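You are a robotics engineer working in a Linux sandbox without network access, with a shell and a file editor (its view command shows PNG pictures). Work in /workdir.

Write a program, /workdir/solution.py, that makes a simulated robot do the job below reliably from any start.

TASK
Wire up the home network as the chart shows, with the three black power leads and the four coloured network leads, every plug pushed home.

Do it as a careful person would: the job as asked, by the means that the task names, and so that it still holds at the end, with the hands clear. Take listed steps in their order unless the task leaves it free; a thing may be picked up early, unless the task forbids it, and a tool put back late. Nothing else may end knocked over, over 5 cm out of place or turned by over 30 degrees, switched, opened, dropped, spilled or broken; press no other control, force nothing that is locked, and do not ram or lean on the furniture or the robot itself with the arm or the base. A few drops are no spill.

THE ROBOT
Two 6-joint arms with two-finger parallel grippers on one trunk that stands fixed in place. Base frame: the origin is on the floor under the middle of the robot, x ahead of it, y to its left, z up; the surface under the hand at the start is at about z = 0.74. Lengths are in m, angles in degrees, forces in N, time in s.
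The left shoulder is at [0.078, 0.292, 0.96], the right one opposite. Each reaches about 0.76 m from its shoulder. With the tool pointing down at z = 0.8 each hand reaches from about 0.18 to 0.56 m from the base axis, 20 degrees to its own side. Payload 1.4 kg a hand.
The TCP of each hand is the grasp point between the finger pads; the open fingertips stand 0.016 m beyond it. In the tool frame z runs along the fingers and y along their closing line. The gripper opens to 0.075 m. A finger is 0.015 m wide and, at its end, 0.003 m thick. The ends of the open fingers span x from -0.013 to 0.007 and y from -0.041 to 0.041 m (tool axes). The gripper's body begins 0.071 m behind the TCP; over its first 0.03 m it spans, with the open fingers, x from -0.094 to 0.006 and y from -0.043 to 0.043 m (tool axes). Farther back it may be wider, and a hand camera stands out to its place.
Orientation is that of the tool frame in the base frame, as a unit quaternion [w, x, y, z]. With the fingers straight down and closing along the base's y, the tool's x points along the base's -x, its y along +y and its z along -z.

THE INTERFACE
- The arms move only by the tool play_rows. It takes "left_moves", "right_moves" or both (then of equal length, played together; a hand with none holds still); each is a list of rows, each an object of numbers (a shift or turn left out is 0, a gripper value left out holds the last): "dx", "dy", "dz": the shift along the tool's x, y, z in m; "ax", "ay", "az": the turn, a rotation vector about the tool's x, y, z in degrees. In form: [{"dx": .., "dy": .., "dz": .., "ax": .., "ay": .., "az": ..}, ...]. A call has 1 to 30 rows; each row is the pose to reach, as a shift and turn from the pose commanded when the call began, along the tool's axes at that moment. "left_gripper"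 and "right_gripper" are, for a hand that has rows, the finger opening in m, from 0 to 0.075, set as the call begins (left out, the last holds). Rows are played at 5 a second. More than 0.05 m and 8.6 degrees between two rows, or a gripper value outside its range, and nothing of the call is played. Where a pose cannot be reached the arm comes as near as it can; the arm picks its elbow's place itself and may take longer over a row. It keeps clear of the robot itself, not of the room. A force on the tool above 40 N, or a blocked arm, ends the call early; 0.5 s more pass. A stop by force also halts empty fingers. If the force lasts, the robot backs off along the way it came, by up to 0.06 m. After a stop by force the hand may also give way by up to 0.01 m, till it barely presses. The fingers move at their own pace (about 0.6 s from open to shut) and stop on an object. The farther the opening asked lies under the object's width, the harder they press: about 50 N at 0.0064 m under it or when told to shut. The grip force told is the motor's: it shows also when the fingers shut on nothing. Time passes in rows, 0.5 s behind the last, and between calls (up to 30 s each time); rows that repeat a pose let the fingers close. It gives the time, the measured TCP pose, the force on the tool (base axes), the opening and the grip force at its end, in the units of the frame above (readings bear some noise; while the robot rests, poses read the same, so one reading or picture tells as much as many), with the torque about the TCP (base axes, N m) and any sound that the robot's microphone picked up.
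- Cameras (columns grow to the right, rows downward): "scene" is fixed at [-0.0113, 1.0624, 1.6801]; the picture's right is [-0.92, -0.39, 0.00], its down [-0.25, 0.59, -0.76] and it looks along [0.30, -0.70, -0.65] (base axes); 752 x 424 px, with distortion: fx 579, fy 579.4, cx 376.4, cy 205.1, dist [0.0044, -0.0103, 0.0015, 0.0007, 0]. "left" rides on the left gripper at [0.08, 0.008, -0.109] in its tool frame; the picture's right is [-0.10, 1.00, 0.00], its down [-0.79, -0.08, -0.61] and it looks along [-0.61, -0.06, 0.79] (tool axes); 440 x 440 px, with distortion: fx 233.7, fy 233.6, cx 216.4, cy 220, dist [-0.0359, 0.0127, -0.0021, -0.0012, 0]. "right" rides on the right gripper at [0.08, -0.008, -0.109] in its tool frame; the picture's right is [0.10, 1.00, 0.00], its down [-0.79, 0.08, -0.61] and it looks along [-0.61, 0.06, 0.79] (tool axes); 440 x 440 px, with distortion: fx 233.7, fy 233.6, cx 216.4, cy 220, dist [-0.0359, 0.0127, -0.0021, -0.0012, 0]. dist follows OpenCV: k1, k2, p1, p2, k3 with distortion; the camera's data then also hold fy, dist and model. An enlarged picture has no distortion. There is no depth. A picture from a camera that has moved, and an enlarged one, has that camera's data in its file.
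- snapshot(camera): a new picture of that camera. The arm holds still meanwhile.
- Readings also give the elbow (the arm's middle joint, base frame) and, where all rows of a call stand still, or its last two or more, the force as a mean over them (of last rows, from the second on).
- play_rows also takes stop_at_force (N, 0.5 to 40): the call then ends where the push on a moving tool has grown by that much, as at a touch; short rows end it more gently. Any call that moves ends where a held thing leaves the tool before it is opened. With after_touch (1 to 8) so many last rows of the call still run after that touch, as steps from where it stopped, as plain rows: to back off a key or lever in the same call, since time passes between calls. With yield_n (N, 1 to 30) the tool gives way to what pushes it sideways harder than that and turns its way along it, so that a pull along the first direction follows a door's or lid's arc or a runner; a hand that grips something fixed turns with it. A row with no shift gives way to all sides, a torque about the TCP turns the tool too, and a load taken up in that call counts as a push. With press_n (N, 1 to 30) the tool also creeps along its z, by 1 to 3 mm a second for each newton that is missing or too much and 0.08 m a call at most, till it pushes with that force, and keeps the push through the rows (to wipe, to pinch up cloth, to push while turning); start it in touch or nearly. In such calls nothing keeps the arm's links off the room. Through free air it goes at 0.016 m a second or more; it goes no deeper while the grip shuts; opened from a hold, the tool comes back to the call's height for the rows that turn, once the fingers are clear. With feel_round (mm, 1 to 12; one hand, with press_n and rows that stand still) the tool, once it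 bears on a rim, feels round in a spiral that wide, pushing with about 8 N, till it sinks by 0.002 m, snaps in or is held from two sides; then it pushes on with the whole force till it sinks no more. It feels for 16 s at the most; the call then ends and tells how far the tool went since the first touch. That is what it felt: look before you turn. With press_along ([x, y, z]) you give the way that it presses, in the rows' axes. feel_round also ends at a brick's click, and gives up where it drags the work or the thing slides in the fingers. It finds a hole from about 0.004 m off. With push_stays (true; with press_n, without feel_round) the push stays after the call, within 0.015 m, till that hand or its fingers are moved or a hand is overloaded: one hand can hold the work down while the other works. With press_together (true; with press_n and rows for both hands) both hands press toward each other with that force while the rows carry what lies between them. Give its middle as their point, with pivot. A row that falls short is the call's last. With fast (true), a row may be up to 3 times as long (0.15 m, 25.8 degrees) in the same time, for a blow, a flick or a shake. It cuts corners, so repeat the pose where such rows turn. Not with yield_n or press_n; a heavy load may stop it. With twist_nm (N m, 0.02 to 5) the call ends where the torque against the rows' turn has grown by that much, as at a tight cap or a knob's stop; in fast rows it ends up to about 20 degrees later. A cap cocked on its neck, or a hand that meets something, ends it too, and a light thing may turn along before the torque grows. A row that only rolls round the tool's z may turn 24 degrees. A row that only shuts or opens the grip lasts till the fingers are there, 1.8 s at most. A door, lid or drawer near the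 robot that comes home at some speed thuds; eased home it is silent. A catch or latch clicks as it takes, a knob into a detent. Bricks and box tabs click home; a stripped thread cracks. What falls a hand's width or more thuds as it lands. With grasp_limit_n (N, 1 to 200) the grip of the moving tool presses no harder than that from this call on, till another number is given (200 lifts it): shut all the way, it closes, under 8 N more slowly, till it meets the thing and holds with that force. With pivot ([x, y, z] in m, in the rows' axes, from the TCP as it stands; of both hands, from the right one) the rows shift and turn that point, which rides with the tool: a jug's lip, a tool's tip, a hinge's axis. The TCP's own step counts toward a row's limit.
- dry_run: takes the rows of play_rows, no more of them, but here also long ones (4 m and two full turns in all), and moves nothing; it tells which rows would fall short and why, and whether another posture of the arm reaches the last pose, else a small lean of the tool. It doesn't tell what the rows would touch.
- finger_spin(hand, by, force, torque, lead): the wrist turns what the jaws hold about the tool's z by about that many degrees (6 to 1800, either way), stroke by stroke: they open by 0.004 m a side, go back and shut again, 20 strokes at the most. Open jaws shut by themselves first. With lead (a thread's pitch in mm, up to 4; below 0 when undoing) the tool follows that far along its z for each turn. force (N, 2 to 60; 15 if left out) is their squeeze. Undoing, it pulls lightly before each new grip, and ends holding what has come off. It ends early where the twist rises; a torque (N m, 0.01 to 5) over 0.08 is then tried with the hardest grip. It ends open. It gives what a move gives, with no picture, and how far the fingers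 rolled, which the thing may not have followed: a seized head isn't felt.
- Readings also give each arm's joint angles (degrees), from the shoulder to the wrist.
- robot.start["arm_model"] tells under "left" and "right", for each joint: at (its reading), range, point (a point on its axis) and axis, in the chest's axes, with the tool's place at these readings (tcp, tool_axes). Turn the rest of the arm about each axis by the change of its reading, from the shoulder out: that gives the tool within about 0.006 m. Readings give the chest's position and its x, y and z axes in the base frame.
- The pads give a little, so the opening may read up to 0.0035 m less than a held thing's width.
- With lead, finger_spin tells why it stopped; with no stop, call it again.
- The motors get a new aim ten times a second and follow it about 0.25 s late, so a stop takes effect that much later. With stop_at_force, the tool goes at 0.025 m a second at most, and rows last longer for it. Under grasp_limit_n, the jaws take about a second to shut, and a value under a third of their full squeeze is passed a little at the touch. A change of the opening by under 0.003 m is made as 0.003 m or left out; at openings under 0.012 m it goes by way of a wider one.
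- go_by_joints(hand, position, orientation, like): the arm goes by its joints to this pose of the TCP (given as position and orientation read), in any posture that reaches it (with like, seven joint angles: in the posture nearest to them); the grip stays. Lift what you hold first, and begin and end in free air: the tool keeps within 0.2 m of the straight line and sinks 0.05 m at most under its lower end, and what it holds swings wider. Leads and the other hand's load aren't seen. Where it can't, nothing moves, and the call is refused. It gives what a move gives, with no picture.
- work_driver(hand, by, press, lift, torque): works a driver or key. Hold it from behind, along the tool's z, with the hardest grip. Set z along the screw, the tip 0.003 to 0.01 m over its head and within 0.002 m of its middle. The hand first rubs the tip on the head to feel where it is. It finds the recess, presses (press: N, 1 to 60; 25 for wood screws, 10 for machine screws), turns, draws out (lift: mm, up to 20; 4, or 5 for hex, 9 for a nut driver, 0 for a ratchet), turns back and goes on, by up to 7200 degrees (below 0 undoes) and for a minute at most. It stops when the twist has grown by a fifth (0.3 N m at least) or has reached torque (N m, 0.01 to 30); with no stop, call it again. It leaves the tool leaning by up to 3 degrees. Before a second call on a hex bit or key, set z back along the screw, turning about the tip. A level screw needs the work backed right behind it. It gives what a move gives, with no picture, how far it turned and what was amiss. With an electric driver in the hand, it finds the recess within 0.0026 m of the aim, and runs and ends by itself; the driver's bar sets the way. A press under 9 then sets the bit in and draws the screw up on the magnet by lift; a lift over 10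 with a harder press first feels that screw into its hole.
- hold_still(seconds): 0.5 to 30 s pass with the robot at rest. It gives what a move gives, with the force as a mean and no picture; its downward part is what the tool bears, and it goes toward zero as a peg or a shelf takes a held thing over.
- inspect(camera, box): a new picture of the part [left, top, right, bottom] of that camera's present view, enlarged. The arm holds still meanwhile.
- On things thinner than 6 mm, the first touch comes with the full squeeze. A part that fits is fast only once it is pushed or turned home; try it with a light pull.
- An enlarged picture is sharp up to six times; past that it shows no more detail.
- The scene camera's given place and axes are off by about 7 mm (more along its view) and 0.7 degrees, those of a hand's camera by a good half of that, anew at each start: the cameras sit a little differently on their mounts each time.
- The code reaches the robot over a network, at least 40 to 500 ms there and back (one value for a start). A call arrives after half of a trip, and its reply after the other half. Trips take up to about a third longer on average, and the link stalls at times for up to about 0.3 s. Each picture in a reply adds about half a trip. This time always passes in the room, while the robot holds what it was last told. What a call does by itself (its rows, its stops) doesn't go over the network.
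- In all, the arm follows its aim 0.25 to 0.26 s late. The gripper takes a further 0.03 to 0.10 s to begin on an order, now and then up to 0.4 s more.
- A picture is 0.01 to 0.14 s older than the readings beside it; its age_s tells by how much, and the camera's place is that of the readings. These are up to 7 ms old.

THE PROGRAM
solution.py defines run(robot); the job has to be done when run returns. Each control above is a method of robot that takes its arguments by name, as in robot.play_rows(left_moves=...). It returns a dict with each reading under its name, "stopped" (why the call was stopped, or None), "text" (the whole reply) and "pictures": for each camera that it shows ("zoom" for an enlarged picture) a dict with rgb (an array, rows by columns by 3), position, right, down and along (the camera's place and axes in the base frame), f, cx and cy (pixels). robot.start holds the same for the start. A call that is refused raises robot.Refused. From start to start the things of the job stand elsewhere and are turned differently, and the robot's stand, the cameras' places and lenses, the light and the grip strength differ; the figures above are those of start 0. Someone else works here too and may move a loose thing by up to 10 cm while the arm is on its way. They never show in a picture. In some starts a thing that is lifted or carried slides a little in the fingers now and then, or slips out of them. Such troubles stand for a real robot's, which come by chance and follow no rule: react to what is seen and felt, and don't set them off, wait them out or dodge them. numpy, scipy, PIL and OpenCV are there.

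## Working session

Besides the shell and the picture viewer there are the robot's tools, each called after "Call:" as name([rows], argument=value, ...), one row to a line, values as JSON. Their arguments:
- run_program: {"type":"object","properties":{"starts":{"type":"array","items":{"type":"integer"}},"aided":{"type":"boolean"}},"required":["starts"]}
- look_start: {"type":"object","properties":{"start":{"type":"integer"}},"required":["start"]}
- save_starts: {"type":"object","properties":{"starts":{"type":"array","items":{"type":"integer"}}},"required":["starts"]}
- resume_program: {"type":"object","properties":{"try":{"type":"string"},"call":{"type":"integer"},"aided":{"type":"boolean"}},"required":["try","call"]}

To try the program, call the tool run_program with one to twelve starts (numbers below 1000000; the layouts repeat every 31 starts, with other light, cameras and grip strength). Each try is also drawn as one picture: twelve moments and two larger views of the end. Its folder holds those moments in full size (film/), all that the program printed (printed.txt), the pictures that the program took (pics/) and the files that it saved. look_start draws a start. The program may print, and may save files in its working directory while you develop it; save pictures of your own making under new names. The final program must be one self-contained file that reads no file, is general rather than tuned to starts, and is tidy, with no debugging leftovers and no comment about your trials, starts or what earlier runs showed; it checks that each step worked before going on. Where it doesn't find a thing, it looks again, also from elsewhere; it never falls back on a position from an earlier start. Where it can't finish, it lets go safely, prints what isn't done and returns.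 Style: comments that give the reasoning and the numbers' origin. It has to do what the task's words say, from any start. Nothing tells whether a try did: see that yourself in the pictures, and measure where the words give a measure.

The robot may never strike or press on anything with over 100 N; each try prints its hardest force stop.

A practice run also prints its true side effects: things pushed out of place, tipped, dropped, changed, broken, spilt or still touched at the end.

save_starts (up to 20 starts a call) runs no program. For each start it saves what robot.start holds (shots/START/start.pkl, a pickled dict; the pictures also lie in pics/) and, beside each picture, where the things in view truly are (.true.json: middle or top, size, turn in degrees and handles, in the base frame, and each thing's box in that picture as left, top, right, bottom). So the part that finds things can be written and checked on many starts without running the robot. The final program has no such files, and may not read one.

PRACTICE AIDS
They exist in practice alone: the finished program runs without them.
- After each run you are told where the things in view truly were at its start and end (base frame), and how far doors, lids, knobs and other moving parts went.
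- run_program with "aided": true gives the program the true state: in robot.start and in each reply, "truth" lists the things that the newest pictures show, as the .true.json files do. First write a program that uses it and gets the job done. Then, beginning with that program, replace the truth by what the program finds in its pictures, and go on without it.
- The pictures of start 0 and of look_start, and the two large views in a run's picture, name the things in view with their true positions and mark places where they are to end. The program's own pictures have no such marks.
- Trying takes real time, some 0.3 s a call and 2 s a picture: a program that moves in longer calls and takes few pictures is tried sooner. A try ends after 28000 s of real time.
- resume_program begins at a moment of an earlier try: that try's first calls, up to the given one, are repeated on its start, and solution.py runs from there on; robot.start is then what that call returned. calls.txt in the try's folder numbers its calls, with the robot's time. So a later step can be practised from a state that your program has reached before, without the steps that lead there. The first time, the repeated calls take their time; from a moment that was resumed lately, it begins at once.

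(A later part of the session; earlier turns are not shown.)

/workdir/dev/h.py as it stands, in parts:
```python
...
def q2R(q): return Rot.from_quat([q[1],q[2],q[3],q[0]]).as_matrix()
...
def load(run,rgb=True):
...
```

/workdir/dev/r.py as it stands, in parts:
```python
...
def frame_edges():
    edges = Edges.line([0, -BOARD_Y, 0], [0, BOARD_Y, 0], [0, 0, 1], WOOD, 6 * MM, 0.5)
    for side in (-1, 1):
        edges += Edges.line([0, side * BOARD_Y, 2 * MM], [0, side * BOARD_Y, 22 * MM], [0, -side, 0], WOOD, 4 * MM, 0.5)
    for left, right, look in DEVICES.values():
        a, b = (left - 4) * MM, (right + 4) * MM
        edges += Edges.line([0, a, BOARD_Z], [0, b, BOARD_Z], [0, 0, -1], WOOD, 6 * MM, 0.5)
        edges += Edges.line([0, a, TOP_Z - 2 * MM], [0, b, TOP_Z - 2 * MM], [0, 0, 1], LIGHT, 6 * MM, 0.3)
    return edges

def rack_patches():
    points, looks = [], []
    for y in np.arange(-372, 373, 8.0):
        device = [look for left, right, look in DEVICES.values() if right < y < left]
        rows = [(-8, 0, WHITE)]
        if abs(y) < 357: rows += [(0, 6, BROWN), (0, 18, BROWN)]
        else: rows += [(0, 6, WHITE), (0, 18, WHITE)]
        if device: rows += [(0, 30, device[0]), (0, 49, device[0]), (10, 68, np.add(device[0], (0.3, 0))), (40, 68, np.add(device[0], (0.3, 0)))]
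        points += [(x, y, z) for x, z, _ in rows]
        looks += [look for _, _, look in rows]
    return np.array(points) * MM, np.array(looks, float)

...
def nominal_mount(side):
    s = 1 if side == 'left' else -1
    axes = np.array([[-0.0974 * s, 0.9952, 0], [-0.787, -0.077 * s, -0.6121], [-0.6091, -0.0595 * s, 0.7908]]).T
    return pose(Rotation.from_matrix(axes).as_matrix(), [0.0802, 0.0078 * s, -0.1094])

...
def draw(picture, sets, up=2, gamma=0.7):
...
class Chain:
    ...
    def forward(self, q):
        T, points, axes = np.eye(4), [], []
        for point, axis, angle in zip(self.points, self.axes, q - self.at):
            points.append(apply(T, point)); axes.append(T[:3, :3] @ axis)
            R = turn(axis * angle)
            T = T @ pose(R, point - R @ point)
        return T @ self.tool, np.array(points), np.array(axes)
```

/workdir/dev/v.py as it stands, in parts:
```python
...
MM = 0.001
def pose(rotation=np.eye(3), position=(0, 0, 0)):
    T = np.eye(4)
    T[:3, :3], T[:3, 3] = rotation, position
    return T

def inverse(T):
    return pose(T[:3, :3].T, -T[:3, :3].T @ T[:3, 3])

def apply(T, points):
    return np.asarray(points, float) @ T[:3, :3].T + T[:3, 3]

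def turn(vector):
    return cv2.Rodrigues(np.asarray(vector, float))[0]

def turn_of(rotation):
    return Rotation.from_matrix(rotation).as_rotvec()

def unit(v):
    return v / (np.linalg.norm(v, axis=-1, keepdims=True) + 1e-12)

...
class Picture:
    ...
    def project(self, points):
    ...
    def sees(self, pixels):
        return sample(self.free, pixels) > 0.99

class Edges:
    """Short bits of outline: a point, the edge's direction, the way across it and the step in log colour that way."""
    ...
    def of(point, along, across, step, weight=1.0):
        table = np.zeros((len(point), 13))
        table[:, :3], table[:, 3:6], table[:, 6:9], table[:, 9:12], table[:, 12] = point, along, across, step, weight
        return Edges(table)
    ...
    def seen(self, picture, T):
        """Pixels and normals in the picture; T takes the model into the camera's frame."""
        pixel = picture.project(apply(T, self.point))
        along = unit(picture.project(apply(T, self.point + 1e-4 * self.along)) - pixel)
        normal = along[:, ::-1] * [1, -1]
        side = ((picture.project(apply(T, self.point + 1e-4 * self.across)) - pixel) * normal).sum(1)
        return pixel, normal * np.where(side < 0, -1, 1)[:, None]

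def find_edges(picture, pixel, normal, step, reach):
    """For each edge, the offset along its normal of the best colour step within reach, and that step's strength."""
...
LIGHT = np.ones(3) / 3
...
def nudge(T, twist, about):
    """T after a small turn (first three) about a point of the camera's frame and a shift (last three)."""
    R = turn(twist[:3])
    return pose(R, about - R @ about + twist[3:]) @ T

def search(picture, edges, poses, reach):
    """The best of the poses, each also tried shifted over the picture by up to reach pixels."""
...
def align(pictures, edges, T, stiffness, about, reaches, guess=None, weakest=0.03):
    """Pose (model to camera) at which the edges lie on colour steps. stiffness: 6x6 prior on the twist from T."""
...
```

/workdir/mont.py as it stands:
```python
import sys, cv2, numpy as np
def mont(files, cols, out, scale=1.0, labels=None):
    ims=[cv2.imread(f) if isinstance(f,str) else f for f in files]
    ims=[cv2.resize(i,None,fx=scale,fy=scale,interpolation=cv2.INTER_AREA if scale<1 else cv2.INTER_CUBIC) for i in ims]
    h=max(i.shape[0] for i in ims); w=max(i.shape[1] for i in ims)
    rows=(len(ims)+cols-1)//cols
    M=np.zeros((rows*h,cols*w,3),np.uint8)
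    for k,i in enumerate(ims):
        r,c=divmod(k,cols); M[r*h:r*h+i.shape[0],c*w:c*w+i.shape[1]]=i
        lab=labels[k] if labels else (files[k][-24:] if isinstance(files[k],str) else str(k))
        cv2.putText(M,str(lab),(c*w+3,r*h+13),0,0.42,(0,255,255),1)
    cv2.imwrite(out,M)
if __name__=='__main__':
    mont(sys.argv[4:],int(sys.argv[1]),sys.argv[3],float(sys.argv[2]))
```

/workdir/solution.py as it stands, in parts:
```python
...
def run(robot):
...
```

View /workdir/tmp/c.png

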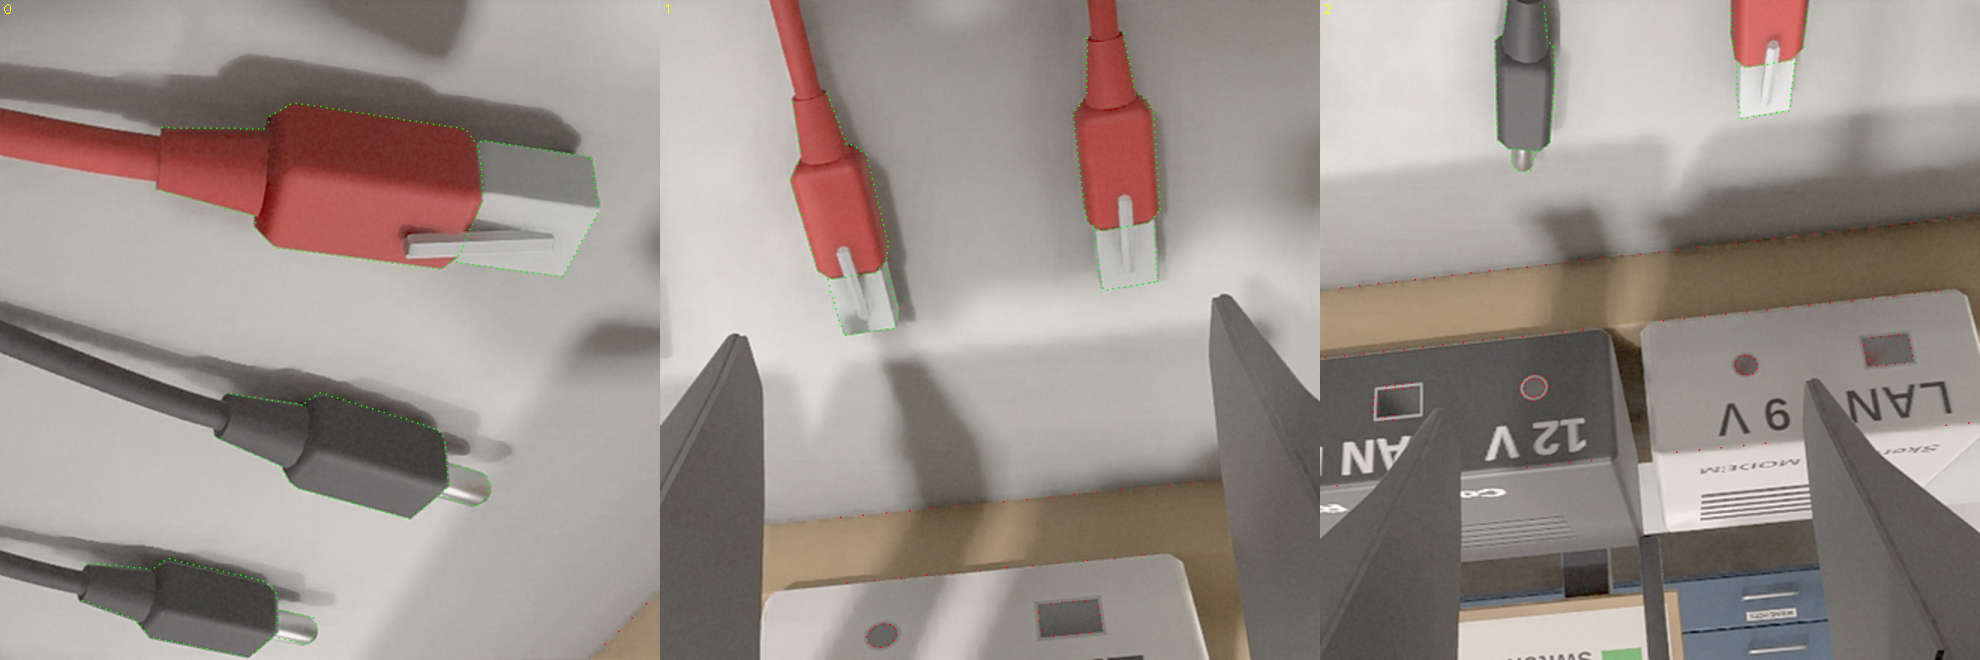

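```bash
cd /workdir
sed -i -e 's/^PORT_Z, BOARD_Z, TOP_Z, BOARD_Y = .*/PORT_Z, BOARD_Z, TOP_Z, BOARD_Y, BOARD_X = 45 * MM, 26.6 * MM, 70 * MM, 360 * MM, 5.5 * MM/' -e 's/Edges.line(\[0, -BOARD_Y, 0\], \[0, BOARD_Y, 0\]/Edges.line([BOARD_X, -BOARD_Y, 0], [BOARD_X, BOARD_Y, 0]/' -e 's/\[0, side \* BOARD_Y, 2 \* MM\], \[0, side \* BOARD_Y, 22 \* MM\]/[BOARD_X, side * BOARD_Y, 2 * MM], [BOARD_X, side * BOARD_Y, 22 * MM]/' -e 's/\[0, a, BOARD_Z\], \[0, b, BOARD_Z\]/[2 * MM, a, BOARD_Z], [2 * MM, b, BOARD_Z]/' -e 's/\[0, a, TOP_Z - 2 \* MM\], \[0, b, TOP_Z - 2 \* MM\]/[1.75 * MM, a, 68.3 * MM], [1.75 * MM, b, 68.3 * MM]/' -e 's/rows += \[(0, 6, BROWN), (0, 18, BROWN)\]/rows += [(5, 6, BROWN), (5, 16, BROWN)]/' -e 's/(0, 30, device\[0\]), (0, 49, device\[0\]), (10, 68/(0, 34, device[0]), (0, 53, device[0]), (10, 70/' -e 's/(40, 68/(40, 70/' dev/r.py
sed -i -e 's/^NET0 = .*/NET0 = np.array([23.5, 7, 6, 2.3, 11.7, 4.6, 3.05, 13, 5.5, 4.0])/' -e 's/^PWR0 = .*/PWR0 = np.array([23.5, 6, 6, 2.3, 11.7, 4.6, 3.05, 9, 2.5, 2.5])/' dev/p.py
cat > dev/t8.py <<'E'
import sys; sys.path[:0]=['/workdir/dev','/workdir']
from h import *; from r import *; import g
from scipy.sparse import lil_matrix
from scipy.optimize._numdiff import approx_derivative, group_columns
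np.set_printoptions(suppress=True,linewidth=170)
zs=np.array([15,12,6,0,-8,-15,-25,-35,-45.])
m0=np.r_[[2.8,3.5,4.5,5.5,6.8,9,13,17,21],[-6,-8.2,-13,-18,-24.5,-30,-38],16,7,7,0]; NM=len(m0)
def model(m,gap):
    E=Edges(); gap=gap+2*m[19]
    for s in(-1,1):
        o=np.c_[m[17]+(m[18]-m[17])*(15-zs)/60,s*(gap/2+m[:9]),zs]; i=np.c_[m[9:16],np.full(7,s*gap/2),zs[:7]]
        for k in range(8):
            n=[2,3,3,3,3,3,3,3][k]; f=((np.arange(n)+.5)/n)[:,None]
            E+=Edges.of(o[k]+f*(o[k+1]-o[k]),unit(o[k+1]-o[k]),[0,s,0],LIGHT)
            if k<6 and gap>40: E+=Edges.of(i[k]+f*(i[k+1]-i[k]),unit(i[k+1]-i[k]),[0,-s,0],LIGHT)
        E+=Edges.of(np.array([[m[17]-1,s*(gap/2+1.0),m[16]],[m[17]-1,s*(gap/2+1.6),m[16]]]),[0,1,0],[0,0,1],LIGHT,2)
    E.table[:,:3]*=MM; return E
S=[]
for s in range(31):
    d=pickle.load(open(f'shots/{s}/start.pkl','rb'))
    for h in('left','right'):
        p=Picture(d['pictures'][h]); T=inverse(nominal_mount(h)); E=model(m0,75); about=T[:3,3]
        ps=[(p,d[h+'_finger_gap']*1e3)]
        if s in(5,7):
            L=load(f'runs/006_start{s}'); ps=[]
            for i,(n,k,r) in enumerate(L):
                if n=='inspect' and k['camera']==h: gp=L[i-2][2][h+'_finger_gap']*1e3; ps+=[(Picture(L[i-1][2]['pictures'][h]),gp),(Picture(r['pictures']['zoom']),gp)]
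            p=ps[0][0]
        Tb,px,ins=search(p,E,[nudge(T,np.r_[0,0,0,about*k],about) for k in(-.06,-.04,-.02,0,.02,.04,.06)],16)
        sh=(px-E.seen(p,Tb)[0]).mean(0)/p.focal*Tb[2,3]; Tb=nudge(Tb,np.r_[0,0,0,sh,0],about)
        Tf,hits,frac,_=align([p],E,T,np.diag([1/0.007**2]*3+[1/0.004**2]*3),about,[3,2,1.5],guess=Tb)
        if frac>0.6: S.append((h,ps,T,Tf,s))
n=len(S); print(n)
def mk(x): return [nudge(S[i][2],x[NM+6*i:NM+6+6*i]*1e-3,np.zeros(3)) for i in range(n)]
x=np.r_[m0,np.concatenate([np.r_[turn_of((a[3]@inverse(a[2]))[:3,:3]),(a[3]@inverse(a[2]))[:3,3]]*1e3 for a in S])]
for reach in(3,3,2,2,1.5):
    obs=[]
    for i,T in enumerate(mk(x)):
        for p,gp in S[i][1]:
            E=model(x[:NM],gp); px,nn=E.seen(p,T); off,st=find_edges(p,px,nn,E.step,reach*(p.focal[0]/234)**.7); ok=np.flatnonzero((st>0.12)&p.sees(px))
            obs.append((i,p,round(gp,1),ok,px[ok]+nn[ok]*off[ok,None],nn[ok]))
    def res(x):
        T=mk(x); M={gp:model(x[:NM],gp) for gp in {o[2] for o in obs}}
        o=np.concatenate([((p.project(apply(T[i],M[gp].point[ok]))-q)*nn).sum(1) for i,p,gp,ok,q,nn in obs]); o=np.sign(o)*0.4*np.sqrt(np.log1p((o/0.4)**2))
        return np.r_[o,(x[:NM]-m0)*0.05,x[NM:]*0.4/np.tile([4,4,4,2.5,2.5,3.5],n),x[NM:].reshape(-1,6).mean(0)*3]
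    J=lil_matrix((len(res(x))-6,len(x))); J[:,:NM]=1; k=0
    for i,p,gp,ok,_,_ in obs: J[k:k+len(ok),NM+6*i:NM+6+6*i]=1; k+=len(ok)
    J[np.arange(k,k+len(x)),np.arange(len(x))]=1; gc=group_columns(J)
    for _ in range(4):
        A=approx_derivative(lambda x:res(x)[:-6],x,method='2-point',abs_step=1e-3,sparsity=(J,gc)).toarray(); A=np.vstack([A,np.c_[np.zeros((6,NM)),np.tile(np.eye(6),n)*3/n]]); r0=res(x); dx=-np.linalg.solve(A.T@A,A.T@r0)
        for a in(1,.5,.25,.1):
            if (res(x+a*dx)**2).sum()<(r0**2).sum(): x=x+a*dx; break
    print(np.median(abs(res(x))).round(3),np.round(x[:NM],2))
c=x[NM:].reshape(-1,6); print(np.round(c.mean(0),2),np.round(c.std(0),2))
ims=[]
for i,a in enumerate(S):
    if a[4] in(5,7):
        print(a[4],a[0],np.round(c[i],1),[round(gp,1) for p,gp in a[1]])
        if a[4]==5: ims+=[draw(p,[(model(x[:NM],gp),mk(x)[i],(255,0,0))],2,0.5)[:500,100:780,::-1] for p,gp in a[1][1::2]]
from mont import mont; mont(ims,3,'tmp/c.png',0.9)
E
time python3 dev/t8.py
```

```text
54
0.13 [  2.64   3.18   4.18   5.23   6.44   8.47  12.65  16.69  20.77  -7.28  -9.82 -15.31 -20.24 -24.91 -29.32 -35.32  17.71   6.04   6.75   0.39]
0.122 [  2.59   3.13   4.13   5.17   6.38   8.33  12.52  16.53  20.61  -7.21  -9.77 -15.38 -20.07 -24.94 -29.43 -35.99  17.55   6.05   6.83   0.41]
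0.119 [  2.57   3.12   4.11   5.15   6.37   8.28  12.47  16.49  20.56  -7.07  -9.6  -15.21 -19.96 -24.83 -29.3  -35.99  17.42   6.06   6.85   0.4 ]
0.119 [  2.56   3.11   4.11   5.15   6.36   8.25  12.45  16.46  20.53  -6.91  -9.5  -15.03 -19.85 -24.72 -29.2  -35.89  17.34   6.07   6.86   0.38]
0.119 [  2.56   3.11   4.1    5.14   6.36   8.23  12.43  16.44  20.51  -6.9   -9.45 -14.99 -19.81 -24.69 -29.14 -35.87  17.29   6.07   6.87   0.38]
[-0.    0.02 -0.12  0.49  0.06  0.11] [3.25 1.56 3.27 2.67 2.16 4.14]
5 left [-1.8 -2.4  4.1 -2.3 -0.8 -0.2] [75.0, 75.0, 45.0, 45.0, 14.0, 14.0]
5 right [-0.2  0.2  3.3 -2.8 -2.8  4.8] [75.0, 75.0, 45.0, 45.0, 14.0, 14.0]
7 left [ 0.1  1.5 -2.5 -0.8  1.3  6.9] [75.0, 75.0, 45.1, 45.1, 14.0, 14.0]
7 right [-2.5  0.3 -6.5 -2.9  3.3  3.7] [75.0, 75.0, 45.1, 45.1, 14.0, 14.0]
real	0m11.576s
user	0m12.169s
sys	0m0.721s
```

View /workdir/tmp/c.png

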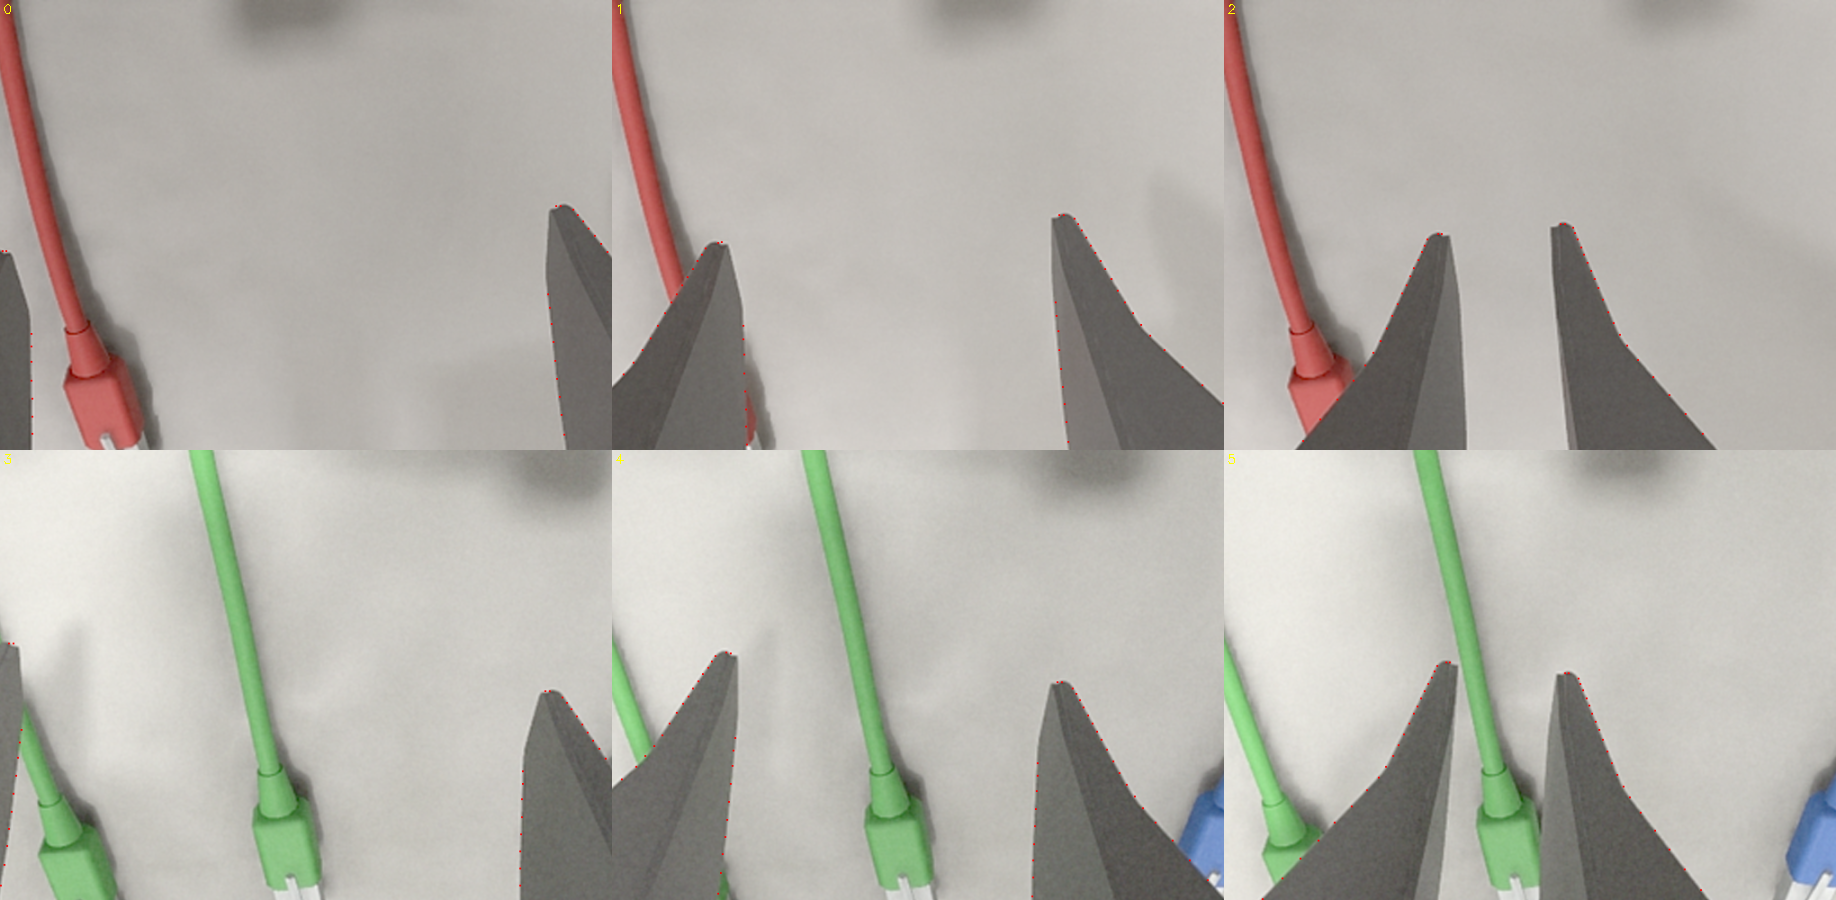

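```bash
cd /workdir
cat > dev/t9.py <<'E'
import sys; sys.path[:0]=['/workdir/dev','/workdir']
from h import *; from r import *
np.set_printoptions(suppress=True,linewidth=190)
for run in('006_start5','006_start7'):
  L=load('runs/'+run,False); st=L[0][2]
  for h in('left','right'):
    ch=Chain(st['arm_model'][h],np.array(st['chest position']))
    rd=lambda r:pose(q2R(r[h+'_orientation']),r[h+'_position'])
    cmd=rd(st); last=st; rows=[]; dm=[]
    for n,k,r in L[1:]:
        if n=='snapshot' and k['camera']==h:
            p=r['pictures'][h]; dm.append((np.array(p['position'])-(rd(last)@nominal_mount(h))[:3,3])*1e3)
        if h+'_moves' in k:
            m=k[h+'_moves'][-1]; cmd=cmd@pose(turn(np.radians([m['ax'],m['ay'],m['az']])),[m['dx'],m['dy'],m['dz']])
            q=np.radians(r[h+'_joint angles'])[JOINTS]; T,P,A=ch.forward(q); J=np.vstack([A.T,np.cross(A,T[:3,3]-P).T]); R=rd(r)
            e=np.linalg.solve(J,np.r_[turn_of(cmd[:3,:3]@R[:3,:3].T),cmd[:3,3]-R[:3,3]])
            rows.append(np.r_[np.degrees(q)-np.array(last[h+'_joint angles'])[JOINTS],np.degrees(e)])
        if 'left_position' in r: last=r
    rows=np.array(rows); print(run,h,'cam-reading',np.round(np.mean(dm,0),2),np.round(np.std(dm,0),2))
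    big=rows[:26 if run[-1]=='5' or h=='left' else 20]
    for sg in(1,-1): print('   ',sg,[f"{big[sg*big[:,j]>1,6+j].mean():.2f}+-{big[sg*big[:,j]>1,6+j].std():.2f}" for j in range(6) if (sg*big[:,j]>1).any()])
    if run[-1]=='5' and h=='right': print(np.round(rows[28:58],2))
E
python3 dev/t9.py
```

```text
006_start5 left cam-reading [-0.48 -0.48  0.  ] [0.18 0.18 0.16]
    1 ['0.05+-0.15', '0.07+-0.19', '-0.10+-0.27', '0.30+-0.28', '0.22+-0.15', '0.18+-0.14']
    -1 ['0.16+-0.13', '-0.10+-0.31', '-0.08+-0.21', '-0.03+-0.28', '-0.23+-0.16', '-0.25+-0.28']
006_start5 right cam-reading [-0.45  0.66  0.11] [0.18 0.23 0.2 ]
    1 ['-0.07+-0.16', '0.18+-0.11', '0.05+-0.28', '0.32+-0.22', '0.35+-0.16', '0.31+-0.15']
    -1 ['0.05+-0.01', '-0.11+-0.10', '-0.21+-0.21', '-0.06+-0.26', '-0.20+-0.19', '-0.29+-0.15']
[[ 0.    0.    0.    0.    0.    0.    0.02  0.16 -0.23  0.12 -0.26  0.12]
 [ 0.    0.4  -0.9   0.5   0.    0.    0.    0.1  -0.06  0.17 -0.29  0.13]
 [ 0.    0.    0.    0.    0.    0.   -0.05  0.19 -0.24  0.24 -0.3   0.08]
 [ 0.    0.2  -0.4   0.2   0.    0.   -0.1   0.16 -0.07  0.08 -0.3   0.02]
 [ 0.   -0.   -0.1   0.    0.    0.   -0.14  0.29 -0.31  0.18 -0.31 -0.02]
 [-0.1   0.6  -1.2   0.6   0.    0.   -0.08 -0.18  0.66 -0.38 -0.21 -0.09]
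 [-0.1   0.4  -0.9   0.5   0.    0.   -0.05 -0.45  1.22 -0.67 -0.21 -0.06]
 [ 0.    0.    0.6  -0.1   0.    0.   -0.01 -0.26  0.41 -0.36 -0.14 -0.07]
 [ 0.    0.    0.    0.    0.    0.   -0.01 -0.75  1.38 -1.03 -0.27 -0.09]
 [ 0.2  -0.3   0.8  -0.2   0.    0.   -0.05 -0.62  0.73 -0.82 -0.19  0.05]
 [ 0.   -0.1   0.6  -0.3   0.    0.    0.01 -0.68  0.66 -0.68 -0.18  0.12]
 [ 0.   -0.2   0.2  -0.1   0.    0.1   0.04 -0.83  0.98 -0.83 -0.17  0.15]
 [ 0.1  -0.4   0.9  -0.4   0.    0.    0.09 -0.49  0.32 -0.5  -0.16  0.2 ]
 [ 0.   -0.   -0.3   0.    0.    0.    0.01 -0.24  0.07 -0.26 -0.14  0.15]
 [ 0.   -0.    0.    0.    0.    0.    0.01 -0.3   0.18 -0.31 -0.14  0.15]
 [ 0.   -0.   -0.5   0.    0.    0.    0.07 -0.18  0.32 -0.14 -0.15  0.16]
 [ 0.   -0.    0.    0.    0.    0.    0.06  0.03 -0.03  0.06 -0.25  0.17]
 [ 0.1   0.1  -0.2   0.1   0.    0.1   0.    0.18 -0.25  0.21 -0.2   0.12]
 [ 0.    0.5  -1.2   0.6   0.    0.1  -0.01 -0.3   0.85 -0.41 -0.2   0.1 ]
 [ 0.    0.2  -0.2  -0.    0.   -0.    0.04 -0.04  0.16  0.04 -0.19  0.15]
 [ 0.1   0.8  -1.5   0.9   0.    0.1  -0.01 -0.63  1.39 -0.63 -0.2   0.1 ]
 [ 0.   -0.1   0.6  -0.2   0.    0.    0.01 -0.58  0.8  -0.49 -0.17  0.19]
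 [ 0.   -0.3   0.8  -0.2   0.    0.   -0.02 -0.52  0.44 -0.53 -0.11  0.1 ]
 [-0.1  -0.3   0.6  -0.3   0.   -0.1   0.01 -0.67  0.74 -0.78 -0.18  0.  ]
 [-0.1  -0.2   0.3  -0.2   0.   -0.    0.03 -0.82  0.98 -0.89 -0.18 -0.1 ]
 [-0.1  -0.4   0.8  -0.4   0.   -0.    0.01 -0.67  0.83 -0.8  -0.14 -0.12]
 [ 0.   -0.1   0.2   0.    0.   -0.   -0.07 -0.98  1.44 -1.22 -0.22 -0.22]
 [ 0.    0.    0.    0.    0.   -0.   -0.01 -0.63  0.77 -0.87 -0.21 -0.15]
 [ 0.    0.    0.    0.    0.   -0.   -0.01 -0.63  0.77 -0.87 -0.21 -0.15]
 [ 0.    0.    0.    0.    0.   -0.   -0.01 -0.65  0.71 -0.8  -0.21 -0.15]]
006_start7 left cam-reading [ 0.73 -0.21  0.07] [0.16 0.24 0.17]
    1 ['0.14+-0.18', '0.19+-0.20', '0.11+-0.34', '0.42+-0.41', '0.36+-0.18', '0.42+-0.23']
    -1 ['-0.06+-0.09', '-0.21+-0.18', '-0.10+-0.36', '-0.28+-0.37', '-0.26+-0.21', '-0.24+-0.12']
006_start7 right cam-reading [-0.17 -0.69  0.1 ] [0.56 0.61 0.99]
    1 ['-0.04+-0.11', '0.01+-0.17', '0.05+-0.19', '0.28+-0.35', '0.18+-0.12', '0.01+-0.24']
    -1 ['-0.08+-0.10', '0.03+-0.22', '-0.08+-0.53', '-0.32+-0.30', '-0.40+-0.12', '-0.28+-0.06']
```

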